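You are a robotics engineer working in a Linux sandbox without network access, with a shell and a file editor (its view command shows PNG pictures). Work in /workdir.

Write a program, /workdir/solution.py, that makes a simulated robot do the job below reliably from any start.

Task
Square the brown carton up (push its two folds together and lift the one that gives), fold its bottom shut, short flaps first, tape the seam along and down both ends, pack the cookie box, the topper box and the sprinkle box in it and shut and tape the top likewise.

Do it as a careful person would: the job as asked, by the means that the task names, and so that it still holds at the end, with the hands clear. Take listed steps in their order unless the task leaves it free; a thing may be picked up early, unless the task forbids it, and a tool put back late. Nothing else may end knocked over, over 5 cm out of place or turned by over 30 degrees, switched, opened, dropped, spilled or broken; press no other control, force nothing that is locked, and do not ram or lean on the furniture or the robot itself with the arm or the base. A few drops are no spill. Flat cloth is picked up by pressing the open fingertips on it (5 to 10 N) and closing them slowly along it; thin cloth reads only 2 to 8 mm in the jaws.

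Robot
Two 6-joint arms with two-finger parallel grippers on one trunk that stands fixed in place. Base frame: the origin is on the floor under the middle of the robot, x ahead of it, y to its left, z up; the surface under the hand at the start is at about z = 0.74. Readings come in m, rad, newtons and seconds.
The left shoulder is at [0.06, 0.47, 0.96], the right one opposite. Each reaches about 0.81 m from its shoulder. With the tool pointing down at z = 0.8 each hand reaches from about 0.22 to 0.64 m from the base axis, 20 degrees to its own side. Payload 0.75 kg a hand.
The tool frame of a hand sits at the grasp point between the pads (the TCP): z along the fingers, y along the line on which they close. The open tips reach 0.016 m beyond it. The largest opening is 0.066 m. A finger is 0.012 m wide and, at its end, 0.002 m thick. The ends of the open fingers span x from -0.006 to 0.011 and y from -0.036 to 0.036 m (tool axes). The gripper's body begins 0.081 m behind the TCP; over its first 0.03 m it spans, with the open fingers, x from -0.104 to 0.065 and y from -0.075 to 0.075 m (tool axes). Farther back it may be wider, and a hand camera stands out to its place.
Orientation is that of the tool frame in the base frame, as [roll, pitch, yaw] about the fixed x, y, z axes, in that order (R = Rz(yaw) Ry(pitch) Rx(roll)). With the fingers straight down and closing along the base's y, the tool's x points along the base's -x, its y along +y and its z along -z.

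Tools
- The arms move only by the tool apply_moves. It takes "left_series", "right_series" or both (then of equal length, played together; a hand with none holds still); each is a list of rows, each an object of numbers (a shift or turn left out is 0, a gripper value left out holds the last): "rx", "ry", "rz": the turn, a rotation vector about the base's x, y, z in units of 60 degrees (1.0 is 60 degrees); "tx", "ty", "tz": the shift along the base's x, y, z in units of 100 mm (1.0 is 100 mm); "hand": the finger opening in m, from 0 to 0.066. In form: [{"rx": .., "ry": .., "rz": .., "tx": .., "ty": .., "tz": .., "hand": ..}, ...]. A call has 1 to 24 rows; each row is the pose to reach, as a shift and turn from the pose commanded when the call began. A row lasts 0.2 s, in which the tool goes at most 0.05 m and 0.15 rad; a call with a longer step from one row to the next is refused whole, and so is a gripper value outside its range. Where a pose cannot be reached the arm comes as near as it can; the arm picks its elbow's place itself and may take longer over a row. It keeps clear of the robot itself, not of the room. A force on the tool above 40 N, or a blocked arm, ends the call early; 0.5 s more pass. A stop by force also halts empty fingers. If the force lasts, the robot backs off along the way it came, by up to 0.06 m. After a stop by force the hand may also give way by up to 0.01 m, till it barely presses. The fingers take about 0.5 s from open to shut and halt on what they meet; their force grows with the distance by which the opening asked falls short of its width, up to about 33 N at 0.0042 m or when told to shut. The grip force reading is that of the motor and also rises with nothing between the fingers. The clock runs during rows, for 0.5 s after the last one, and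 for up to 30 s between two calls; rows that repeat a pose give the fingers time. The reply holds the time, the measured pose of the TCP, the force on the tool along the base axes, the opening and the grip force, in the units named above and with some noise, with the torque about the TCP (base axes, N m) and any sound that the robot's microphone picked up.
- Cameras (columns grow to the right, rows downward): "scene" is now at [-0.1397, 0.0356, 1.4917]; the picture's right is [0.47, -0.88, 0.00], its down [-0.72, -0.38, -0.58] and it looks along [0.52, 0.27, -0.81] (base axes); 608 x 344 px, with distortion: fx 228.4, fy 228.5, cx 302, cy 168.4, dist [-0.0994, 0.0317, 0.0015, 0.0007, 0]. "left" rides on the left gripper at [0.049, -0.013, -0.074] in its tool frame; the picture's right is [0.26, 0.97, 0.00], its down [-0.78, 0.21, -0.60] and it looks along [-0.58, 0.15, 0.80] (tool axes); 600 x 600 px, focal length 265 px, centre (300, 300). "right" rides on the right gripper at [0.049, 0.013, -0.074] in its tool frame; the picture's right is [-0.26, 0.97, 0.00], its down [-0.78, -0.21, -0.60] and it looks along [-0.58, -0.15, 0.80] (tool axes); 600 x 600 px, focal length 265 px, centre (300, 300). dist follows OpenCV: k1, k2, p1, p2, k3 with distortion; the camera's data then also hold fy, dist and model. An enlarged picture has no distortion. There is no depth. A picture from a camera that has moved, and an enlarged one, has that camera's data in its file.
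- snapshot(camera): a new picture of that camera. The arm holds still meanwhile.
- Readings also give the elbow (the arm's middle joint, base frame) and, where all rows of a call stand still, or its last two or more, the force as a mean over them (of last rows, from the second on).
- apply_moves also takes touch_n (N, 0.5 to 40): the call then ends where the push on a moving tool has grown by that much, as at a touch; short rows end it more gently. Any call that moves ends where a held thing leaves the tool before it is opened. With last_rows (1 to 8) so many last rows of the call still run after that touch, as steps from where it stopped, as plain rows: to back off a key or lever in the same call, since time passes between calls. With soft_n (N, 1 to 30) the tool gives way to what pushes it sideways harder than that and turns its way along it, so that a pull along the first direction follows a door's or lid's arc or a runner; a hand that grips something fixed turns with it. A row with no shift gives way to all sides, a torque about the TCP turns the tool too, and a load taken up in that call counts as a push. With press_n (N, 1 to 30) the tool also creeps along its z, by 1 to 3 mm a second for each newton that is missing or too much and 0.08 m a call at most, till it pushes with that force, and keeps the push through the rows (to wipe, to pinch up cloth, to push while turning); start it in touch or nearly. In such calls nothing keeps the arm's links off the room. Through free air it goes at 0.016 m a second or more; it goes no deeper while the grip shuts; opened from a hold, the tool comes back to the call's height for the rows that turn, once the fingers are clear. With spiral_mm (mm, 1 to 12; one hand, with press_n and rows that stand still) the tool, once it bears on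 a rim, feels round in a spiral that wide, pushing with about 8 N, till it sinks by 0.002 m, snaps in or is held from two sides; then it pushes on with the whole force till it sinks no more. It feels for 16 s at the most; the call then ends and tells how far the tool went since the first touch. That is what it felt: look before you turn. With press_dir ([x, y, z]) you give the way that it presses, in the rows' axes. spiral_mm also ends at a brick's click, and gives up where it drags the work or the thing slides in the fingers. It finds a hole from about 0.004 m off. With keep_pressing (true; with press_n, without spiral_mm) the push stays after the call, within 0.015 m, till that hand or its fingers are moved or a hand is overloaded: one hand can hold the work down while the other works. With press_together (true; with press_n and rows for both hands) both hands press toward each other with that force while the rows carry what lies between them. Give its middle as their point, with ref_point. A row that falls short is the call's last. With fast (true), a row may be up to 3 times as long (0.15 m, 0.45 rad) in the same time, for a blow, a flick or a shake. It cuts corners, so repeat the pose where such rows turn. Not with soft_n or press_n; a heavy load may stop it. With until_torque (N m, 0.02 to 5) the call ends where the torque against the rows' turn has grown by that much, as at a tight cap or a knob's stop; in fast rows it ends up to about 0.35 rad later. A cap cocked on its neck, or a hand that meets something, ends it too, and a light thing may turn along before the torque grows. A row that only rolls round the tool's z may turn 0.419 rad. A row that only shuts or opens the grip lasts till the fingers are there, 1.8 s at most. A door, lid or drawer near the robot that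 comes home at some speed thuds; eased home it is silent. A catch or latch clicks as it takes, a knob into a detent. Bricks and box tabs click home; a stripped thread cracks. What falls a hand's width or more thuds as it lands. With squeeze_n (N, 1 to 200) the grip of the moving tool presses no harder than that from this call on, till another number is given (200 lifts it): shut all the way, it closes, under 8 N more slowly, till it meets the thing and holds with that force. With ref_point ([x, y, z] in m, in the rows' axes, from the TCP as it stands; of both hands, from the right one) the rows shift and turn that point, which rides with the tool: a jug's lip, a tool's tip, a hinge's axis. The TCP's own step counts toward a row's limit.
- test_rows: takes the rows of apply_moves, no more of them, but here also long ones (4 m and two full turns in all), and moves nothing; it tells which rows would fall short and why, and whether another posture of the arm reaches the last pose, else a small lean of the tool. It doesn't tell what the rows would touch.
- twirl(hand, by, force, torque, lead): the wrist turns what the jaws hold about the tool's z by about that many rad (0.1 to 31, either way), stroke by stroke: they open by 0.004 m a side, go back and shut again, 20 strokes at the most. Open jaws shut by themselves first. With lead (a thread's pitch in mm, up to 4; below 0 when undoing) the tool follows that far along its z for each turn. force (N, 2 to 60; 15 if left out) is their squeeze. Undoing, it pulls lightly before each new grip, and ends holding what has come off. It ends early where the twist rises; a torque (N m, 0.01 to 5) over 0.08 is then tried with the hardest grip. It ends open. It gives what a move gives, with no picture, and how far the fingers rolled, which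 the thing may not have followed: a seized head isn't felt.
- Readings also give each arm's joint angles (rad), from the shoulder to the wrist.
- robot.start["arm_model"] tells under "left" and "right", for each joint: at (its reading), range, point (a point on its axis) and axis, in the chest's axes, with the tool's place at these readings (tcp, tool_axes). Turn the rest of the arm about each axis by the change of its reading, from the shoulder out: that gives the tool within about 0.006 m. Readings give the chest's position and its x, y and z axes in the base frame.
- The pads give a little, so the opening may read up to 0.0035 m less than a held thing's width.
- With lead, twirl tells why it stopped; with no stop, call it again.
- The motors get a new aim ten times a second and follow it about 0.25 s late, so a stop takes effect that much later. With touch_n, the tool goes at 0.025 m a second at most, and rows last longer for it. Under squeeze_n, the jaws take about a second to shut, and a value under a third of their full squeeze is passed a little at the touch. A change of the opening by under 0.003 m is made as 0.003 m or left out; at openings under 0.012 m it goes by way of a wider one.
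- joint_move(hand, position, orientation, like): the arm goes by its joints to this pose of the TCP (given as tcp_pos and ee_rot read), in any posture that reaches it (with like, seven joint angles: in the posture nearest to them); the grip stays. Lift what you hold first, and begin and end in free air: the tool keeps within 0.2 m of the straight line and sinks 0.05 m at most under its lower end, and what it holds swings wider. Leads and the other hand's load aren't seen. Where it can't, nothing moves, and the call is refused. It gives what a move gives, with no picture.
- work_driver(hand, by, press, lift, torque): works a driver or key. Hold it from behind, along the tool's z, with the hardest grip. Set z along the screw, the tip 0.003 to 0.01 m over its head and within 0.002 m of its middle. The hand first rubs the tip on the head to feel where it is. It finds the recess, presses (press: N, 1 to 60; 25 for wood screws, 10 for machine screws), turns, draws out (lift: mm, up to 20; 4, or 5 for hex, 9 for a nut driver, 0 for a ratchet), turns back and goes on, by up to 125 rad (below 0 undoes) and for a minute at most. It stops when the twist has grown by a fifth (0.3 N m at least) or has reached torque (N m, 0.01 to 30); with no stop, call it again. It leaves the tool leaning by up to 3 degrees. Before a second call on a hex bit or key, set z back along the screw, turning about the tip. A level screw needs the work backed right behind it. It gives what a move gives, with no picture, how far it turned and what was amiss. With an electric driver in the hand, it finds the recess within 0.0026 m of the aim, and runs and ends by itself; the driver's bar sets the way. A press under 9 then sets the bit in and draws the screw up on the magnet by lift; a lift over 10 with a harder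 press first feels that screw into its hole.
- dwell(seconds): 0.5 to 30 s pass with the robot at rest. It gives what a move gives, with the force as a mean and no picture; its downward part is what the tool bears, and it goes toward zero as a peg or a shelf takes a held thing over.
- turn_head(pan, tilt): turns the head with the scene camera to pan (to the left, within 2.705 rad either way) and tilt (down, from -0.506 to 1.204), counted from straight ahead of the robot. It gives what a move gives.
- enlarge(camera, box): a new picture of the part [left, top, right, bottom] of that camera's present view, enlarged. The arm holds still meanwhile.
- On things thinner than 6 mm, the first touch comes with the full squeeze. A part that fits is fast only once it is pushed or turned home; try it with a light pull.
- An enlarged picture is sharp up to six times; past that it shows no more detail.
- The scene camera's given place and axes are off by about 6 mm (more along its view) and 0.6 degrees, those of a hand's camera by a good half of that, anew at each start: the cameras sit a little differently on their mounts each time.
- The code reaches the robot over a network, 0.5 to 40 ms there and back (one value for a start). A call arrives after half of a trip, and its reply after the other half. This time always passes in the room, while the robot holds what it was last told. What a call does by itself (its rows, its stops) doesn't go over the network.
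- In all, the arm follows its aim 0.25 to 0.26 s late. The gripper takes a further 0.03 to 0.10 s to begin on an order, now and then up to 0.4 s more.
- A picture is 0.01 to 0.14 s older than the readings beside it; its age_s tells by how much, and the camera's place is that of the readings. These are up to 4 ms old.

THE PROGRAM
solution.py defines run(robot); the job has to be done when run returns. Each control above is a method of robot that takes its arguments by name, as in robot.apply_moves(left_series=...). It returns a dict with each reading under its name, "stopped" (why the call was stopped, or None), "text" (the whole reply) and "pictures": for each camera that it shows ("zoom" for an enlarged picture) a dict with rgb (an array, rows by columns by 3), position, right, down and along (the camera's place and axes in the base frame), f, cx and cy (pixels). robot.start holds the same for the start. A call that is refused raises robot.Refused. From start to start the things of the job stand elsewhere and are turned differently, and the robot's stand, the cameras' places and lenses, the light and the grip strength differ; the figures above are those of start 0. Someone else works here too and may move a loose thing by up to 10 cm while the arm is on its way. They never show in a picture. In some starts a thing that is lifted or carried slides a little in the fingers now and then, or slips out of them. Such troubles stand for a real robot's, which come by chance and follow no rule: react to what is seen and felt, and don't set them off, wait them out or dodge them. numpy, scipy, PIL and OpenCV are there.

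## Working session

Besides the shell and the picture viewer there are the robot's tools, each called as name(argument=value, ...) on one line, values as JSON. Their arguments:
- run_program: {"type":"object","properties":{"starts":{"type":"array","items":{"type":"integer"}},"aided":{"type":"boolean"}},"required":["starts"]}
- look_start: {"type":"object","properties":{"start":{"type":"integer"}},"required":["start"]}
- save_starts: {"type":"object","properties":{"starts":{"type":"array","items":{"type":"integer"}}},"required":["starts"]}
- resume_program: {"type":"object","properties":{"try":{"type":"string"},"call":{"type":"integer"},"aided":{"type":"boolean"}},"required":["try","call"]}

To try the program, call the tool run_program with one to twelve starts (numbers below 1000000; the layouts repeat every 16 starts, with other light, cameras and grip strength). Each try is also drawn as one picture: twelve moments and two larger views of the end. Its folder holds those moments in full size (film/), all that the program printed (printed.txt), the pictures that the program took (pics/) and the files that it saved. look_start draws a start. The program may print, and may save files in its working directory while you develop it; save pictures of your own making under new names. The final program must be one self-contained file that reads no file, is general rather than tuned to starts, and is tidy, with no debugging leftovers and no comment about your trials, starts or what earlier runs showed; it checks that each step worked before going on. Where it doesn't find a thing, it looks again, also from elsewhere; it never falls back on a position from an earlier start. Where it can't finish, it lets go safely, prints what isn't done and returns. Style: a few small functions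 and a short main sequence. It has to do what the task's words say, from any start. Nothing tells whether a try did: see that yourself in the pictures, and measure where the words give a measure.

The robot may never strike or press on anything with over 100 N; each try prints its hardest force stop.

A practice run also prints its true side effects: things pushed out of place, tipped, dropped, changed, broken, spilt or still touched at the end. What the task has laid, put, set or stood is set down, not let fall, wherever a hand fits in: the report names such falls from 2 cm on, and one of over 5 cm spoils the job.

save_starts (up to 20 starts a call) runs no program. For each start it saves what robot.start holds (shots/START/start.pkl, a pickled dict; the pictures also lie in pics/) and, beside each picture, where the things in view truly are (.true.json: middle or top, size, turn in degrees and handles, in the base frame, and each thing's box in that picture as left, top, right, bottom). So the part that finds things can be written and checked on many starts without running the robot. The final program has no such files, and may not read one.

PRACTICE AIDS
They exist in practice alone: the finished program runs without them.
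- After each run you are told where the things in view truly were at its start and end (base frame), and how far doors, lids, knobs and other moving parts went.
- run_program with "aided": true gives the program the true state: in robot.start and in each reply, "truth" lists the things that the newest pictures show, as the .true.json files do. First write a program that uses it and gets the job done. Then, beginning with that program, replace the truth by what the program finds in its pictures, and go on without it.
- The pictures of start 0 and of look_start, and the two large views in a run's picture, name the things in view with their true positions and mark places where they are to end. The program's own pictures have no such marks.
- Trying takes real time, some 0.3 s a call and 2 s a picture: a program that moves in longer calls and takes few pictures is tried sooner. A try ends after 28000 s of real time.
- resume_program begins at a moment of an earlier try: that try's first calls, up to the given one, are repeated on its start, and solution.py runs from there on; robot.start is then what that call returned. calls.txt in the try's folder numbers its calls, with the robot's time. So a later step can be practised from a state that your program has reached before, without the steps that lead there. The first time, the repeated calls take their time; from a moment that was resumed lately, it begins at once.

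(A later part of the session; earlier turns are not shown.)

```bash
cd /workdir; ls runs/076_start64 | head; for s in 64 65 68; do echo "=== $s"; grep -n -E "DROPPED|Trouble|seen gun|gun \(|^step|==|gave" runs/076_start$s/log.txt | cut -c1-220 | head -70; done
```

```text
calls.txt
film
film.png
log.txt
main_used.py
pics
printed.txt
see
solution.py
st
=== 64
1:== survey call 0 t=0 rt=1
12:== open call 21 t=31 rt=81
32:== stand call 59 t=96 rt=261
39:== tuck call 69 t=113 rt=312
43:== shut call 75 t=134 rt=372
52:== tape call 96 t=180 rt=502
57:DROPPED at [ 0.552 -0.302  0.871]
59:Trouble: (test) dropped
67:Trouble: stopped in row 20 (right hand): the held thing left the tool; the commanded pose is now the measured one
117:== gun call 221 t=418 rt=1370
119:== flip call 222 t=418 rt=1375
128:== upright call 234 t=443 rt=1448
135:== splay call 244 t=476 rt=1541
142:== cookie call 258 t=504 rt=1626
152:== topper call 276 t=534 rt=1703
161:== sprinkle call 294 t=563 rt=1778
173:== shut2 call 312 t=601 rt=1881
183:== slide call 329 t=658 rt=2049
189:== tape2 call 337 t=671 rt=2098
194:DROPPED at [ 0.536 -0.146  0.886]
195:Trouble: (test) dropped
206:Trouble: a hand does not reach its place
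210:Trouble: stopped in row 2 (right hand): the force on the tool passed its limit at 40 N (the readings are from after the stop); the commanded pose is now the measured one
216:Trouble: a hand does not reach its place
220:Trouble: stopped in row 2 (right hand): the force on the tool passed its limit at 40 N (the readings are from after the stop); the commanded pose is now the measured one
226:Trouble: a hand does not reach its place
230:Trouble: stopped in row 2 (right hand): the force on the tool passed its limit at 40 N (the readings are from after the stop); the commanded pose is now the measured one
236:Trouble: a hand does not reach its place
240:Trouble: stopped in row 2 (right hand): the force on the tool passed its limit at 40 N (the readings are from after the stop); the commanded pose is now the measured one
242:FAILED tape2 Trouble('gave up') ['g:25']
=== 65
1:== survey call 0 t=0 rt=1
12:== open call 21 t=32 rt=88
30:Trouble: stopped in row 1 (right hand): the force on the tool passed its limit at 40 N (the readings are from after the stop); the commanded pose is now the measured one
40:== stand call 69 t=107 rt=289
48:== tuck call 79 t=124 rt=340
52:== shut call 85 t=145 rt=395
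61:== tape call 106 t=190 rt=524
66:DROPPED at [ 0.443 -0.068  0.956]
67:Trouble: (test) dropped
83:Trouble: the gun is nowhere to be seen
99:Trouble: the gun is nowhere to be seen
115:Trouble: the gun is nowhere to be seen
139:Trouble: the gun is nowhere to be seen
156:Trouble: stopped in row 7 (right hand): the force on the tool passed its limit at 47 N (the readings are from after the stop); the commanded pose is now the measured one
166:Trouble: stopped in row 4 (right hand): the force on the tool passed its limit at 49 N (the readings are from after the stop); the commanded pose is now the measured one
176:Trouble: stopped in row 4 (right hand): the force on the tool passed its limit at 45 N (the readings are from after the stop); the commanded pose is now the measured one
178:FAILED tape Trouble('gave up') ['g:25']
=== 68
1:== survey call 0 t=0 rt=1
12:== open call 21 t=32 rt=82
35:== stand call 65 t=105 rt=270
42:== tuck call 75 t=122 rt=320
46:== shut call 81 t=142 rt=385
55:== tape call 102 t=183 rt=498
65:DROPPED at [ 0.493 -0.042  0.932]
67:Trouble: (test) dropped
86:Trouble: the gun does not come to lie in its place
125:== gun call 253 t=501 rt=1644
133:Trouble: the gun does not come to lie in its place
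142:Trouble: the gun does not come to lie in its place
151:Trouble: the gun does not come to lie in its place
160:Trouble: the gun does not come to lie in its place
169:Trouble: the gun does not come to lie in its place
178:Trouble: the gun does not come to lie in its place
187:Trouble: the gun does not come to lie in its place
196:Trouble: the gun does not come to lie in its place
198:FAILED gun Trouble('gave up') ['g:25']
```

```bash
cd /workdir; cat dev/wrap.py; cat dev/sv.py
```

```text
"""dev wrapper: builds the program from src/, with truth stubs, checkpoints and logs"""
import os,re,glob,pickle,time,types,sys,json,traceback
import numpy as np
np.set_printoptions(precision=3,suppress=True,linewidth=170)
def build(parts):
    m=types.ModuleType('main'); sys.modules['main']=m
    src=''.join(open(f).read() for f in sorted(glob.glob('/workdir/src/*.py')) if os.path.basename(f)[0] in parts)
    open('main_used.py','w').write(src); exec(compile(src,'main_used.py','exec'),m.__dict__); return m
def startno(): return int(re.search(r'start(\d+)',os.getcwd()).group(1))
G=types.SimpleNamespace(L={},pic='zoom',n=0,truth={},t0=time.time(),last=None,k=0,cam=None)
def T(): return G.truth
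def hook(m):
    orig=m.Bench.call
    def call(b,tool,**k):
        class R:
            def __getattr__(s,name):
                def f(**kk):
                    r=getattr(real,name)(**kk); G.n+=1; G.last=r if 'clock' in r else G.last
                    if 'truth' in r:
                        G.now={t['name'].replace('brown carton','c'):t for t in r['truth']}; G.truth.update(G.now)
                    odd={a:v for a,v in r.items() if not a.startswith(('left_','right_','chest','head')) and a not in('truth','pictures','stopped','text','clock') and 'allow a turn' not in a and 'stop' not in a}
                    if odd.get('heard') in('rip',): odd.pop('heard')
                    if (odd or r['stopped']) and name not in('enlarge','snapshot'): print('  !!',G.n,str(r['stopped'])[:120],str(odd)[:260])
                    if name in('enlarge','snapshot'):
                        G.pic,pic=list(r['pictures'].items())[0]
                        pickle.dump(dict(pic=pic,truth=G.now if 'truth' in r else {},tag=G.tag,read={a:v for a,v in G.last.items() if a.startswith(('left_','right_'))},args=kk,mount={k:v.copy() for k,v in b.mount.items()},off={h:a.offset.copy() for h,a in b.arm.items()},at={n:(x.c,x.yaw) for n,x in b.at.items()}),open(f'see/{G.n:03d}_{G.tag}_{G.pic[0]}.pkl','wb'))
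                    return r
                return f
        real=b.robot; b.robot=R()
        try: return orig(b,tool,**k)
        finally: b.robot=real
    lead=m.Arm.lead
    def lead2(a,way,q=None):
        r=lead(a,way,q); q=a.q; w=np.linalg.norm(way.p-m.WRIST*way.R[:,2]-m.SHOULDER[a.hand]); ey=.47-.3059*np.sin(q[1]+.1974)*np.sin(q[0])
        bad='elbow %.3f'%ey if a.hand=='left' and ey>.53 else 'wrist %.3f'%w if w>.585 else 'limit %s'%q if min((q-m.JOINT_RANGE[:,0]).min(),(m.JOINT_RANGE[:,1]-q).min())<.02 else 'sing %s'%q if abs(q[4])<.2 else None
        if bad and G.warn!=(G.n,a.hand): G.warn=G.n,a.hand; print('  ??',G.n+1,a.hand,bad,way.p)
        return r
    m.Arm.lead=lead2; G.warn=0
    m.Bench.call=call; G.tag='x'; G.now={}
    m.note=lambda b,tag,*a: note(m,b,tag,*a); m.seen=lambda b,*a: seen(m,b,*a)
def cframe():
    """centre and axes (right->left wall, front->back, bottom->top)"""
    from scipy.spatial.transform import Rotation as Rot
    A=np.array; mm=[];t=[]; N=G.now; th=90
    for k in('left','right','back'):
        if f'c {k} wall' in N: th=N[f'c {k} wall']['now']; th=180-th if k=='back' else th
    d=A([-np.cos(np.radians(th)),np.sin(np.radians(th)),0])
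    W={'front':-.0765*d,'back':.0765*d,'left':A([.1115,0,0]),'right':A([-.1115,0,0])}
    for k,p in W.items():
        for e,s in(('bottom',-1),('top',1)):
            f=N.get(f'c {k} {e} flap')
            if f: mm.append(p+A([0,0,s*(.048 if k in('front','back') else .0445)])); t.append(f['pivot'])
        f=N.get(f'c {k} wall')
        if f: mm.append(p); t.append(f['centre'])
    if len(t)<3: return None
    mm=A(mm);t=A(t); r,e=Rot.align_vectors(t-t.mean(0),mm-mm.mean(0))
    return t.mean(0)-r.apply(mm.mean(0)),r.as_matrix(),th
def true_gun(m,b):
    from scipy.spatial.transform import Rotation as Rot
    t=G.truth['red tape gun']; R=b.arm['right'].pose().R; c=np.array(t['centre']); v=c-t['handles'][0]
    return c,Rot.align_vectors([m.unit(v),-R[:,1]],[m.unit(m.vec(.0934,.017,0)),m.Y],weights=[1,1])[0].as_matrix()
def note(m,b,tag,extra=''):
    o=f'[{G.n} {G.last["clock"]:.0f}s] {tag}:'
    o+=' '+' '.join(sorted(k[2].upper()*(k[2:6]=='back')+k[2]*(k[2:6]!='back')+k.split()[2][0]+'%.0f'%t['now'] for k,t in G.now.items() if 'now' in t and abs(t['now'])>.7))
    f=cframe()
    if f: o+=f' c={np.round(f[0]*1000).astype(int)} y{(m.heading(f[1][:,1])+45)%180-135:.0f} t{np.degrees(np.arccos(min(1,abs(f[1][2,2])))):.0f}'
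    for h,a in b.arm.items():
        if abs(a.want.p[1])<.399 or a.want.p[2]<1.03: o+=f' {h[0]}{np.round(a.lag()*1000).astype(int)}w{a.gap()*1000:.0f}'
    if tag in('astride','gripped'):
        for n in m.BOXES:
            for h,a in b.arm.items():
                if n in G.now and np.linalg.norm(a.pose().p-G.now[n]['centre'])<.05: o+=f" {n[:3]}{np.round((G.now[n]['centre']-a.pose().p)@a.pose().R*1000,1)}"
    if tag in('over','set down','upright','far free') and f:
        k=true_carton(m,b.at['carton'])
        for n in m.BOXES:
            if n in G.now: p=(np.array(G.now[n]['centre'])-k.c)@k.R*1000; o+=f' {n[:3]}{np.round(p).astype(int)}' if abs(p[1])<80 else ''
    if hasattr(extra,'stop') and 'red tape gun' not in G.truth: r=extra; extra=''; o=f'[{G.n}] {tag} {np.round(r.stop*(1000,1000,1)).astype(int)} lag{np.round(r.lag()*1000).astype(int)} sh{np.round(r.shift*1000).astype(int)} {b.heard[:9]}'
    if hasattr(extra,'stop'):
        r=extra; c,G_=true_gun(m,b); f=cframe(); r.carton=b.at['carton']; k=true_carton(m,r.carton); p=(c+G_@m.ROLLER-k.c)@k.R*1000; a=b.arm['right']; tq=np.dot(a.reading['right_wrist_torque'],k.R[:,1])
        o=f'[{G.n}] {tag} {np.round(r.stop*(1000,1000,1)).astype(int)} true{np.round(p).astype(int)} cant{np.round(np.degrees(G_[:,2]@k.R)[[0,2]]).astype(int)} lag{np.round(r.lag()*1000).astype(int)} sh{np.round(r.shift*1000).astype(int)}{r.aside*1000:+.0f} Tq{tq:.2f} w{a.gap()*1000:.1f} c{np.round((k.c-r.carton.c)*1000).astype(int)}{k.yaw-r.carton.yaw:.0f} {b.heard[:9]} g{np.round((np.array(G.truth['red tape gun']['handles'][0])-a.pose().p)@a.pose().R*1000).astype(int)}'; extra=''
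    print(re.sub(r'\[ +','[',re.sub(' +',' ',o)),extra)
def true_carton(m,old):
    f=cframe()
    if f is None: return old
    return m.Spot(f[0],old.yaw+m.wrap(m.heading(f[1][:,0])-old.yaw,180))
def zoom(m,b,P,half,tag):
    G.tag=tag
    if G.cam is None: G.cam=b.call('snapshot',camera='scene')['pictures']['scene']
    c=G.cam; d=P-c['position']; z=d@c['along']; x,y=d@c['right']/z,d@c['down']/z; r2=x*x+y*y; g=1+c['dist'][0]*r2+c['dist'][1]*r2*r2
    u,v=c['cx']+c['f']*x*g,c['cy']+c['f']*y*g; h=half*c['f']/z; H,W=c['rgb'].shape[:2]; w=h*W/H
    return b.call('enlarge',camera='scene',box=[int(max(0,u-w)),int(max(0,v-h)),int(min(W,u+w)),int(min(H,v+h))])
def wrist(m,b,h,tag): G.tag=tag; return b.call('snapshot',camera=h)
def true_flat(m):
    i=G.truth['c inside']; a=i['yaw']; c=m.vec(*i['top'])+m.rot(m.Z,a+90)@m.vec(.0415,-.075,0); return m.Spot(m.vec(c[0],c[1],.74),a+90)
def seen(m,b,name,v,q):
    I=lambda x:str(np.round(np.array(x)*1000).astype(int)); t=G.truth; o=None
    if name=='calibration': o='cam%s%s L%s R%s miss%s'%(np.degrees(v[:3]).round(1),I(v[3:6]),np.degrees(v[6:11]).round(1),np.degrees(v[12:17]).round(1),I([np.linalg.norm(x) for x in q]))
    elif name=='tip': o=I(v)
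    elif name=='roll': o='%.1f q%.2f'%(v,q)
    elif name=='tape': o=str(np.round(v*100).astype(int))
    elif name=='inside': o='%.3f'%v
    elif name=='roller':
        o='%s %.0f %.0f q%.2f'%(I(v[:2]),v[2],v[3],q)
        if 'red tape gun' in t: c,G_=true_gun(m,b); o='err%s '%I((np.append(v[:2],0)-c-G_@m.ROLLER)[:2]@b.at['carton'].R[:2,:2])+o[o.index(']')+1:]
    elif name=='carton':
        f=cframe(); o='%s %s %.0f skew%.0f fl%.0f,%.0f q%.2f'%(v.state,I(v.spot.c[:2]),v.spot.yaw,v.skew,*v.flaps,q)
        if f: o+=' err%s%.1f'%(I((v.spot.c-f[0])[:2]),m.wrap(v.spot.yaw-m.heading(f[1][:,0] if v.state!='on end' else f[1][:,1]),90))
    else:
        o='%s%.0f%s q%.2f'%(I(v[:2]),v[2],['','B','E','K'][v[3]],q)
        if t:
            k=true_flat(m) if name=='flat' else t['red tape gun' if name=='gun' else name]; k=k if name=='flat' else m.Spot(k['centre'],k['yaw'])
            e=m.vec(*v[:2])-k.c[:2]; a=m.wrap(v[2]-k.yaw,360 if name=='gun' else 180); o+=' err%s%.1f'%(I(e@k.R[:2,:2]),a)
            old=G.L.get(name); G.L[name]=k
            if old and old.near(k,.002,1) and G.pic=='zoom' and np.linalg.norm(e)<.01 and abs(a)<5 and q>.75: return
    print(re.sub(r'\[ +','[',re.sub(' +',' ',f'  see[{G.n}] {name[:6]}{"" if G.pic=="zoom" else "@"+G.pic} {o}')))
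    if name=='carton' and G.now: note(m,b,v.state)
def play(robot,m,steps,stop=None):
    os.makedirs('st',exist_ok=True); os.makedirs('see',exist_ok=True); out=sys.stdout; sys.stdout=open('log.txt','w',buffering=1)
    b=m.Bench(robot); G.last=robot.start; first=0
    G.now={t['name'].replace('brown carton','c'):t for t in robot.start.get('truth',[])}; G.truth.update(G.now)
    key=lambda r:(round(r['clock'],1),tuple(np.round(r['left_tcp_pos'],2)),tuple(np.round(r['right_tcp_pos'],2)))
    if robot.start['clock']>0:
        best=None
        for f in sorted(glob.glob(f'/workdir/runs/*_start{startno()}/st/*.ck')):
            if os.getcwd() in f: continue
            d=pickle.load(open(f,'rb'))
            e=abs(d['key'][0]-robot.start['clock'])+20*np.abs(np.subtract(d['key'][1:],key(robot.start)[1:])).sum()
            if best is None or e<=best[0]: best=e,f,d
        e,f,d=best; print('resumed',f[14:],'%.2f'%e)
        b.__dict__.update(d['b']); G.n=d['n']; G.truth={**d['truth'],**G.now}; G.cam=d['cam']
        for a in b.arm.values(): a.reading=robot.start
        first=[s[0] for s in steps].index(d['next']) if d['next'] in [s[0] for s in steps] else 0
    def save(name):
        st={k:v for k,v in b.__dict__.items() if k not in('robot','put_down')}
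        for a in b.arm.values(): a.reading={k:v for k,v in a.reading.items() if k not in('pictures','truth','text')}
        r=st.get('r')
        if r: r.b=None
        pickle.dump(dict(b=st,n=G.n,truth=G.truth,cam=G.cam,next=name,key=key(G.last)),open(f'st/{G.n:03d}_{name}.ck','wb'))
    for name,f in steps[first:]:
        save(name); G.tag=name
        if name==stop: print('stop before',name,'call',G.n); break
        print(f'== {name} call {G.n} t={G.last["clock"]:.0f} rt={time.time()-G.t0:.0f}')
        try: f(b)
        except Exception as e:
            print('FAILED',name,repr(e)[:200],[f'{x.name}:{x.lineno}' for x in traceback.extract_tb(e.__traceback__)][1:5]); note(m,b,'fail')
            try: G.tag='fail'; m.scene_view(b,m.vec(.4,.03,.82),.22)
            except Exception: pass
            break
    sys.stdout=out; L=open('log.txt').read().splitlines(); print('\n'.join([l[:110] for l in L if l.startswith(('FAIL','stop b','Trouble','Not done'))][-6:]),'rt',int(time.time()-G.t0))
    return b
import sys,glob,pickle,cv2,numpy as np
from PIL import Image
# sv cols scale gamma pattern... : montage of see/*.pkl pictures
cols,s,g=int(sys.argv[1]),float(sys.argv[2]),float(sys.argv[3]); ims=[]
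for p in sys.argv[4:]:
    r,k=p.split(':')
    for f in sorted(glob.glob(f'/workdir/runs/{r}/see/{k}*.pkl')):
        im=pickle.load(open(f,'rb'))['pic']['rgb']; im=((im/255.)**g*255).astype('uint8'); im=cv2.resize(im,(int(608*s),int(608*s*im.shape[0]/im.shape[1])),interpolation=cv2.INTER_AREA)
        cv2.putText(im,f.split('/')[-3][-7:]+' '+f.split('/')[-1][:-4],(2,12),0,.4,(0,0,255)); ims.append(im)
H=max(i.shape[0] for i in ims); ims=[np.pad(i,((0,H-i.shape[0]),(0,0),(0,0))) for i in ims]
while len(ims)%cols: ims.append(ims[0]*0)
Image.fromarray(np.vstack([np.hstack(ims[i:i+cols]) for i in range(0,len(ims),cols)])).save('/workdir/v/a.png')
```

```bash
cd /workdir; sed -n '189,215p' runs/076_start64/log.txt | cut -c1-200; echo; sed -n '61,90p;136,178p' runs/076_start65/log.txt | cut -c1-170; echo; sed -n '55,90p;125,134p' runs/076_start68/log.txt | cut -c1-170
```

```text
== tape2 call 337 t=671 rt=2098
 see[338] carton top shut [504 -46] -47 skew0 fl-0,0 q0.89 err[-3 1]0.1
[338 671s] top shut: Bb90 Bt89 Bw88 fb90 ft90 lb90 lt90 lw92 rb90 rt90 rw92 c=[507 -47 790] y-47 t0 l[-3 -1 0]w60 
[346 686s] gun gripped: Bb90 Bt89 Bw88 fb90 ft90 lb90 lt90 rb90 rt90 rw92 c=[507 -47 790] y-47 t0 l[-1 0 0]w60 r[1 0 0]w22 
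[347 690s] reared: Bb90 Bt89 Bw88 fb90 ft90 lb90 lt90 rb90 rt90 rw92 c=[507 -47 790] y-47 t0 l[-1 0 0]w60 r[0 1 3]w22 
DROPPED at [ 0.536 -0.146  0.886]
Trouble: (test) dropped
[351 698s] trouble: Bb90 Bt89 Bw88 fb90 ft90 lb90 lt90 rb90 rt90 rw92 c=[507 -47 790] y-47 t0 l[-1 0 0]w60 r[-5 2 -12]w23 
 see[357] carton top shut [505 -46] -47 skew-0 fl0,-0 q0.89 err[-1 0]-0.2
[357 705s] top shut: Bb90 Bt89 Bw88 fb90 ft90 lb90 lt90 lw92 rb90 rt90 rw92 c=[507 -47 790] y-47 t0 l[0 0 0]w60 
 see[359] gun [742 -91]-15 q0.00 err[-100 -182]-150.2
 see[359] gun [721 -347]100K q0.96 err[-266 14]-35.3
 see[363] gun [781 -340]80K q0.91 err[-2 0]-0.7
  ?? 365 right sing [ 0.218  1.041  0.917 -0.     0.187 -0.002] [ 0.777 -0.311  0.838]
 see[367] gun [848 -341]93 q0.91 err[-2 5]-3.2
  ?? 368 right wrist 0.608 [ 0.832 -0.311  0.909]
  !! 368 None {'right hand out of reach, approached as far as the arm can': 'row 15 (row 15: joint 2 at its end (1 is at the shoulder); short by 0.039 m and 0.0 rad)'}
Trouble: a hand does not reach its place
[368 747s] trouble: Bb90 Bt89 Bw88 fb90 ft90 lb90 lt90 rb90 rt90 rw92 c=[507 -47 790] y-47 t0 l[1 -1 0]w60 r[0 0 0]w0 
  ?? 370 right wrist 0.589 [ 0.812 -0.315  0.98 ]
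  !! 370 stopped in row 2 (right hand): the force on the tool passed its limit at 40 N (the readings are from after the stop); th {}
Trouble: stopped in row 2 (right hand): the force on the tool passed its limit at 40 N (the readings are from after the stop); the commanded pose is now the measured one
[370 749s] trouble: Bb90 Bt86 Bw88 fb90 ft88 lb90 lt90 rb90 rt90 rw92 c=[505 -45 790] y-47 t0 l[0 0 0]w60 r[0 0 0]w0 
 see[375] carton top shut [505 -46] -47 skew0 fl0,0 q0.89 err[0 -1]-0.3
[375 756s] top shut: Bb90 Bt82 Bw88 fb90 ft85 lb90 lt90 lw92 rb90 rt90 rw92 c=[506 -45 790] y-47 t0 l[-1 1 -5]w60 
  ?? 378 right wrist 0.608 [ 0.832 -0.311  0.909]
  !! 378 None {'right hand out of reach, approached as far as the arm can': 'row 15 (row 15: joint 2 at its end (1 is at the shoulder); short by 0.029 m and 0.0 rad)'}

== tape call 106 t=190 rt=524
 see[107] carton bottom shut [383 15] -28 skew0 fl-0,-0 q0.98 err[1 1]0.3
[107 190s] bottom shut: Bb90 Bt2 Bw88 fb90 ft-1 lb94 lw92 rb94 rw92 c=[382 14 864] y-29 t0 l[-1 2 -3]w60 
[115 202s] gun gripped: Bb90 Bw88 fb90 ft1 lb94 lw92 rb94 rw92 c=[382 11 864] y-28 t0 l[5 7 -2]w60 r[2 -1 0]w23 
[116 205s] reared: Bb90 Bw88 fb90 ft1 lb94 lw92 rb94 rw92 c=[382 11 864] y-28 t0 l[5 7 -2]w60 r[0 3 4]w22 
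DROPPED at [ 0.443 -0.068  0.956]
Trouble: (test) dropped
[120 214s] trouble: Bb90 Bw88 fb90 ft1 lb94 lw92 rb94 rw92 c=[383 11 864] y-29 t0 l[5 7 -2]w60 r[-7 5 -15]w26 
 see[126] carton bottom shut [387 9] -28 skew-3 fl-0,-0 q0.87 err[6 1]0.6
[126 221s] bottom shut: Bb90 Bt-2 Bw88 fb90 ft3 lb94 lw92 rb94 rw92 c=[382 9 864] y-28 t0 l[1 2 -2]w60 
 see[128] gun [556 -69]-49E q0.36 err[-65 -56]158.8
 see[128] gun [715 -114]205B q0.95 err[-227 -91]52.7
 see[129] gun [500 -60]-13K q0.28 err[-12 -38]-164.6
 see[129] gun [623 -86]6E q0.46 err[-132 -73]-145.7
 see[130] gun@right [616 -282]17 q0.01 err[-218 104]-134.6
 see[130] gun@right [549 -113]112K q0.34 err[-80 -14]-39.6
 see[131] gun@left [591 -168]-28K q0.23 err[-143 14]179.9
 see[131] gun@left [591 -168]-28K q0.23 err[-143 14]179.9
 see[136] gun@scene [620 -85]7E q0.42 err[-129 -72]-145.0
 see[136] gun@scene [628 -38]276E q0.38 err[-114 -117]124.1
 see[141] gun@scene [754 -445]-6B q0.01 err[-417 183]-158.4
 see[141] gun@scene [621 -59]337E q0.43 err[-118 -96]-174.6
Trouble: the gun is nowhere to be seen
[141 270s] trouble: Bb90 Bw88 fb90 ft3 lb94 lw92 rb94 rw92 c=[382 7 864] y-29 t0 l[9 5 -2]w60 
 see[147] carton bottom shut [390 8] -28 skew-2 fl0,-0 q0.85 err[9 2]0.8
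[147 282s] bottom shut: Bb90 Bt-3 Bw88 fb90 ft4 lb94 lw92 rb94 rw92 c=[382 6 864] y-29 t0 l[0 2 -2]w60 
 see[149] gun [521 -106]-31E q0.26 err[-51 -7]177.5
 see[149] gun [710 -101]211B q0.92 err[-216 -100]59.0
 see[150] gun [619 -43]-79E q0.35 err[-109 -109]129.0
 see[150] gun [620 -57]332E q0.39 err[-116 -97]-179.7
 see[217] gun@scene [532 -291]91E q0.67 err[20 -18]91.1
 see[222] gun@scene [535 -290]100E q0.65 err[23 -17]100.4
 see[222] gun@scene [535 -290]100E q0.65 err[23 -17]100.4
Trouble: the gun is nowhere to be seen
[222 534s] trouble: Bb90 Bw88 fb90 lb94 lw92 rb94 rw92 c=[386 10 864] y-28 t0 l[5 2 -2]w60 
 see[228] carton bottom shut [387 11] -28 skew2 fl-0,0 q0.97 err[2 2]0.1
[228 546s] bottom shut: Bb90 Bw88 fb90 lb94 lw92 rb94 rw92 c=[385 9 864] y-28 t0 l[1 1 -2]w60 
 see[230] gun [544 -281]12 q0.60 err[32 -8]11.6
 see[230] gun [544 -281]11 q0.60 err[32 -8]10.8
 see[231] gun [536 -291]96E q0.64 err[24 -18]95.8
 see[231] gun [536 -291]95E q0.64 err[24 -18]95.1
 see[232] gun@right [551 -280]-13E q0.74 err[39 -7]-13.1
 see[232] gun@right [551 -279]-12E q0.74 err[39 -6]-12.0
 see[236] gun [543 -281]11 q0.61 err[31 -8]10.6
 see[236] gun [543 -281]11 q0.61 err[31 -8]10.6
 see[237] gun [536 -291]94E q0.65 err[24 -18]94.2
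 see[237] gun [536 -291]95E q0.64 err[24 -18]95.1
 see[238] gun@right [550 -255]-5 q0.78 err[38 18]-5.2
 see[238] gun@right [551 -255]355 q0.78 err[39 18]-5.2
  !! 240 stopped in row 7 (right hand): the force on the tool passed its limit at 47 N (the readings are from after the stop); th {}
Trouble: stopped in row 7 (right hand): the force on the tool passed its limit at 47 N (the readings are from after the stop); the commanded pose is now the measured one
[240 623s] trouble: Bb88 Bw89 fb87 lb94 lw91 rb94 rw91 c=[388 11 864] y-28 t0 l[0 0 0]w60 r[0 0 0]w55 
 see[246] carton bottom shut [389 12] -27 skew3 fl0,-0 q0.98 err[1 2]0.1
[246 629s] bottom shut: Bb90 Bw90 fb90 lb94 lw90 rb94 rw90 c=[388 10 864] y-27 t0 l[-1 1 -2]w60 
 see[248] gun [539 -237]26 q0.85 err[18 -7]6.2
[250 636s] pressed: Bb90 Bw90 fb90 ft-1 lb94 lw90 rb94 rw90 c=[389 13 864] y-27 t0 l[3 2 -2]w60 r[-2 2 -12]w0 
[251 638s] drawn: Bb90 Bw90 fb90 ft-1 lb94 lw90 rb94 rw90 c=[390 13 864] y-27 t0 l[3 2 -2]w60 r[-1 -4 -12]w0 
 see[255] gun [475 -265]23 q0.88 err[15 -7]6.4
 see[259] gun [475 -264]24 q0.86 err[16 -6]7.1
  !! 260 stopped in row 4 (right hand): the force on the tool passed its limit at 49 N (the readings are from after the stop); th {}
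Trouble: stopped in row 4 (right hand): the force on the tool passed its limit at 49 N (the readings are from after the stop); the commanded pose is now the measured one
[260 652s] trouble: Bb88 Bw89 fb88 ft-1 lb94 lw91 rb94 rw91 c=[389 13 864] y-27 t0 l[0 0 0]w60 r[0 0 0]w50 
 see[266] carton bottom shut [391 13] -27 skew3 fl0,0 q0.97 err[1 2]0.1
[266 661s] bottom shut: Bb90 Bw90 fb90 lb94 lw90 rb94 rw90 c=[390 12 865] y-27 t0 l[0 1 -2]w60 
 see[268] gun [490 -255]21 q0.88 err[16 -5]4.5
 see[272] gun [489 -254]21 q0.88 err[16 -5]5.0
[274 674s] gun gripped: Bb90 Bw90 fb90 ft-2 lb94 lw90 rb94 rw90 c=[391 14 865] y-27 t0 l[3 2 -3]w60 r[-3 -10 -10]w38 
 see[278] gun [495 -261]25 q0.88 err[15 -6]6.1
 see[282] gun [495 -261]25 q0.88 err[15 -6]6.1
  !! 283 stopped in row 4 (right hand): the force on the tool passed its limit at 45 N (the readings are from after the stop); th {}
Trouble: stopped in row 4 (right hand): the force on the tool passed its limit at 45 N (the readings are from after the stop); the commanded pose is now the measured one
[283 691s] trouble: Bb87 Bw90 fb87 ft-1 lb94 lw90 rb94 rw90 c=[392 15 864] y-27 t0 l[0 0 0]w60 r[0 0 0]w50 
FAILED tape Trouble('gave up') ['g:25']

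== tape call 102 t=183 rt=498
 see[103] carton bottom shut [381 14] -27 skew3 fl-0,-0 q0.98 err[-4 0]-0.1
[103 183s] bottom shut: Bb90 Bt2 Bw88 fb90 lb94 lt1 lw92 rb94 c=[385 14 864] y-27 t0 l[-1 -3 2]w59 
[111 196s] gun gripped: Bb90 Bw88 fb90 ft1 lb94 lt1 lw92 rb94 c=[387 11 864] y-27 t0 l[8 3 2]w59 r[2 1 2]w27 
[112 199s] reared: Bb90 Bw88 fb90 ft1 lb94 lt1 lw92 rb94 c=[388 11 864] y-27 t0 l[8 3 2]w59 r[2 -1 3]w22 
 see[119] roller err[-9 -7] -1 -1 q0.73
[119] sighted [85 62 -35] true[80 -41 62] cant[-1 0] lag[-1 1 -1] sh[0 0 2]-45 Tq0.59 w22.0 c[9 -2 0]1 g[-52 -1 -8] 
[125] bear [125 2 -52] true[124 1 2] cant[0 0] lag[2 -1 -5] sh[8 2 2]+0 Tq-0.68 w22.0 c[10 -3 0]1 rip g[-52 2 -6] 
[126] bear [125 30 -52] true[122 -1 16] cant[-1 1] lag[5 3 5] sh[6 2 2]-1 Tq-0.78 w22.7 c[10 -3 0]1 g[-52 4 -6] 
  !! 127 None {'heard': 'rip, rip'}
DROPPED at [ 0.493 -0.042  0.932]
  !! 128 None {'heard': 'snap'}
Trouble: (test) dropped
[128 222s] trouble: Bb90 Bw89 fb89 lb94 lt1 lw91 rb94 c=[391 10 864] y-27 t0 l[4 4 1]w60 r[21 -27 0]w25 
 see[134] carton bottom shut [389 9] -26 skew1 fl0,0 q0.93 err[-1 -1]0.5
[134 230s] bottom shut: Bb90 Bt1 Bw88 fb90 lb94 lt1 lw92 rb94 rw92 c=[390 11 864] y-27 t0 l[0 -1 2]w60 
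 see[136] gun [736 -250]-40B q0.82 err[-202 72]168.4
 see[136] gun [672 -174]120K q1.00 err[-109 35]-31.8
 see[137] gun [633 -117]-57E q0.84 err[-48 3]150.8
  ?? 139 right sing [0.507 0.877 1.094 0.    0.189 0.   ] [ 0.682 -0.124  0.878]
 see[141] gun [567 -157]-51E q0.61 err[78 -4]169.5
 see[145] gun [579 -263]148K q0.74 err[-1 1]1.1
 see[145] gun [578 -263]148K q0.74 err[1 1]1.2
 see[149] gun [607 -211]130K q0.82 err[5 3]-0.8
 see[153] gun [566 -258]153K q0.72 err[-3 1]1.5
 see[153] gun [565 -257]153K q0.72 err[-2 1]1.3
 see[157] gun [587 -204]138K q0.83 err[5 2]-0.4
 see[161] gun [650 -136]95 q0.91 err[3 7]-2.8
[164 356s] end gripped: Bb90 Bw88 fb90 lb94 lt1 lw92 rb93 rw92 c=[394 8 864] y-27 t0 l[7 0 2]w60 r[-1 2 3]w33 
[166 364s] hung: Bb90 Bw88 fb90 lb94 lt1 lw92 rb93 rw92 c=[394 8 864] y-27 t0 l[8 0 2]w60 r[2 1 11]w22 
[168 371s] laid: Bb90 Bw88 fb90 lb94 lt1 lw92 rb93 c=[394 8 864] y-26 t0 l[7 0 2]w60 r[2 1 -4]w23 
Trouble: the gun does not come to lie in its place
[171 375s] trouble: Bb90 Bw88 fb90 lb94 lt1 lw92 rb93 rw92 c=[394 8 864] y-27 t0 l[7 0 2]w60 
 see[177] carton bottom shut [390 9] -27 skew3 fl0,0 q0.98 err[-3 0]-0.4
[177 379s] bottom shut: Bb90 Bt2 Bw88 fb90 ft-1 lb94 lt1 lw92 rb93 rw92 c=[393 9 865] y-27 t0 l[1 -2 2]w60 
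 see[179] gun [440 -334]6 q0.86 err[-1 1]-2.1
== gun call 253 t=501 rt=1644
 see[254] gun [438 -322]30E q0.85 err[-5 10]18.3
 see[258] gun [439 -322]30E q0.85 err[-4 10]17.6
 see[262] gun [439 -322]30E q0.84 err[-4 10]17.6
 see[266] gun [439 -322]30E q0.84 err[-4 10]17.6
 see[270] gun [439 -322]30E q0.84 err[-4 10]17.6
 see[274] gun [439 -322]30E q0.85 err[-4 10]17.6
 see[278] gun [439 -322]30E q0.84 err[-4 10]17.6
Trouble: the gun does not come to lie in its place
[281 572s] trouble: Bb90 Bw90 lb94 lw90 c=[394 9 864] y-27 t0 
```

```bash
cd /workdir; for s in 69 70 71; do echo "=== $s"; grep -n -A22 DROPPED runs/076_start$s/log.txt | cut -c1-150 | head -64; done
```

```text
=== 69
102:DROPPED at [ 0.305 -0.004  0.975]
103-Trouble: (test) dropped
104-[175 290s] trouble: Bb90 Bw90 fb90 lb94 lw90 rb94 rw90 c=[386 20 864] y-26 t0 l[0 1 -9]w0 r[-4 -1 8]w24 
105-  !! 181 None {'heard': 'thud'}
106- see[185] carton bottom shut [315 -233] -27 skew1 fl-0,0 q0.94 err[3 0]0.1
107-[185 303s] bottom shut: Bb90 Bw90 ft1 rb93 rw90 c=[312 -233 790] y-27 t0 
108- see[189] tape@right [-1 -1 0 1]
109- see[189] tape@right [10 8 7 11 8 11 11 13 12 8 7 7 8 7 6 6 6 4 3 4 4 3 3 2]
110- see[189] tape@right [0 -1 0 0]
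111- see[190] carton bottom shut [315 -233] -27 skew0 fl-0,-0 q0.84 err[4 0]0.3
112-[190 312s] bottom shut: Bb90 Bw90 ft1 rb93 rw90 c=[312 -233 790] y-27 t0 
113-  ?? 192 left wrist 0.590 [ 0.227 -0.1    0.985]
114- see[193] gun [417 -275]67E q0.05 err[-6 -168]-89.4
115-  !! 196 stopped in row 6 (right hand): the force on the tool passed its limit at 40 N (the readings are from after the stop); th {}
116-Trouble: stopped in row 6 (right hand): the force on the tool passed its limit at 40 N (the readings are from after the stop); the commanded pose 
117-[196 338s] trouble: ft1 lb93 lw90 c=[312 -233 790] y-27 t0 l[0 0 0]w60 r[0 0 0]w42 
118-  ?? 197 left wrist 0.605 [ 0.228 -0.135  0.905]
119- see[202] carton bottom shut [314 -405] -108 skew-46 fl-0,0 q0.47 err[2 -173]8.7
120-[202 345s] bottom shut: Bb90 Bw90 fb90 ft1 lb93 lw90 rb93 c=[312 -233 790] y-27 t0 l[2 0 -3]w60 
121- see[203] carton bottom shut [309 -259] -40 skew-17 fl-0,0 q0.81 err[-3 -26]-13.0
122-[203 345s] bottom shut: Bb90 Bw90 fb90 ft1 lb93 lw90 rb93 c=[312 -233 790] y-27 t0 l[2 0 -3]w60 
123-  ?? 204 left wrist 0.614 [ 0.231 -0.145  0.931]
124- see[205] gun [346 -426]161B q0.53 err[-3 -1]4.5
=== 70
91:DROPPED at [ 0.553 -0.297  0.899]
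92-  !! 120 None {'heard': 'thud'}
93-Trouble: (test) dropped
94-[120 220s] trouble: Bb90 Bt1 Bw88 fb90 lb94 lt1 lw92 rb94 c=[400 11 864] y-28 t0 l[2 2 0]w60 r[4 0 6]w0 
95- see[125] carton bottom shut [403 15] -27 skew2 fl0,-0 q0.99 err[3 3]1.1
96-[125 226s] bottom shut: Bb90 Bt1 Bw88 fb90 lb94 lt1 lw92 rb94 c=[400 11 864] y-28 t0 l[0 0 0]w60 
97- see[127] gun [621 -318]139K q0.75 err[-4 -8]1.1
98- see[127] gun [622 -318]139K q0.74 err[-5 -8]1.3
99- see[131] gun [664 -270]133K q0.61 err[-1 -8]4.7
100- see[131] gun [664 -269]134K q0.62 err[-1 -9]5.6
101- see[132] gun [662 -270]130K q0.64 err[-1 -7]2.3
102- see[132] gun [659 -271]133K q0.68 err[1 -4]5.2
103- see[133] gun@right [622 -318]139 q0.00 err[-14 54]11.3
104- see[133] gun@right [767 -153]152K q0.06 err[27 -162]23.7
105- see[134] gun@left [622 -318]139 q0.00 err[-14 54]11.3
106- see[134] gun@left [435 332]179 q0.95 err[614 -199]51.4
107- see[139] gun@scene [645 -257]139E q0.66 err[20 -2]10.8
108- see[139] gun@scene [650 -259]139E q0.67 err[15 -4]11.1
109- see[144] gun@scene [649 -253]144E q0.74 err[21 -7]16.0
110- see[144] gun@scene [648 -256]144E q0.74 err[20 -5]15.9
111- see[148] gun [661 -294]149 q0.68 err[-14 -4]0.9
112- see[148] gun [663 -294]148 q0.68 err[-15 -5]0.1
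113- see[149] gun [663 -296]148 q0.68 err[-16 -4]-0.5
=== 71
63:DROPPED at [ 0.455 -0.062  0.969]
64-Trouble: (test) dropped
65-[116 214s] trouble: Bb90 Bw89 fb90 ft1 lb94 lt1 lw91 rb94 rw91 c=[387 11 864] y-29 t0 l[7 6 -1]w60 r[-2 4 -8]w0 
66- see[121] carton bottom shut [388 9] -28 skew-2 fl0,0 q0.90 err[2 -2]0.6
67-[121 220s] bottom shut: Bb90 Bw88 fb90 ft1 lb94 lt1 lw92 rb94 c=[386 11 864] y-29 t0 l[0 0 -1]w60 
68- see[123] gun [552 -57]-16 q0.06 err[37 -41]-166.5
69- see[123] gun [571 -46]265E q0.27 err[26 -60]114.1
70- see[124] gun [556 -58]-20 q-0.00 err[33 -43]-171.1
71- see[124] gun [570 -51]262E q0.18 err[24 -56]110.9
72- see[125] gun@right [567 -291]39 q0.00 err[-90 156]-111.9
73- see[125] gun@right [580 -78]142K q0.84 err[2 -37]-8.6
74-  !! 127 None {'heard': 'rip, snap'}
75- see[129] gun [632 -95]103 q0.91 err[1 3]-1.9
76-[132 274s] end gripped: Bb90 Bt12 Bw89 fb91 ft-4 lb94 lt1 lw91 rb98 rw91 c=[399 17 863] y-25 t1 l[2 0 0]w60 r[-2 0 0]w36 
77-  !! 133 stopped in row 5 (right hand): the held thing left the tool; the commanded pose is now the measured one {}
78-Trouble: stopped in row 5 (right hand): the held thing left the tool; the commanded pose is now the measured one
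79-[133 276s] trouble: Bb90 Bt10 Bw89 fb90 ft-2 lb94 lt1 lw91 rb95 rw91 c=[398 15 864] y-25 t0 l[0 0 0]w60 r[0 0 0]w24 
80- see[139] carton bottom shut [398 12] -25 skew-2 fl-0,0 q0.90 err[1 -3]-0.2
81-[139 284s] bottom shut: Bb83 Bt4 Bw89 fb81 ft-1 lb94 lt1 lw91 rb94 c=[397 15 864] y-25 t0 l[0 -1 -8]w59 
82- see[141] gun [631 -125]91 q0.94 err[1 3]-1.9
83-[143 293s] pressed: Bb87 Bt4 Bw88 fb87 ft-1 lb94 lt1 lw92 rb94 c=[399 15 864] y-25 t0 l[9 1 -4]w59 r[0 0 -4]w0 
84-[144 295s] drawn: Bb87 Bt4 Bw88 fb87 ft-1 lb94 lt1 lw92 rb94 c=[399 15 864] y-25 t0 l[9 1 -3]w59 r[-2 -1 -5]w0 
85- see[148] gun [642 -179]77B q0.49 err[78 -49]-10.6
```

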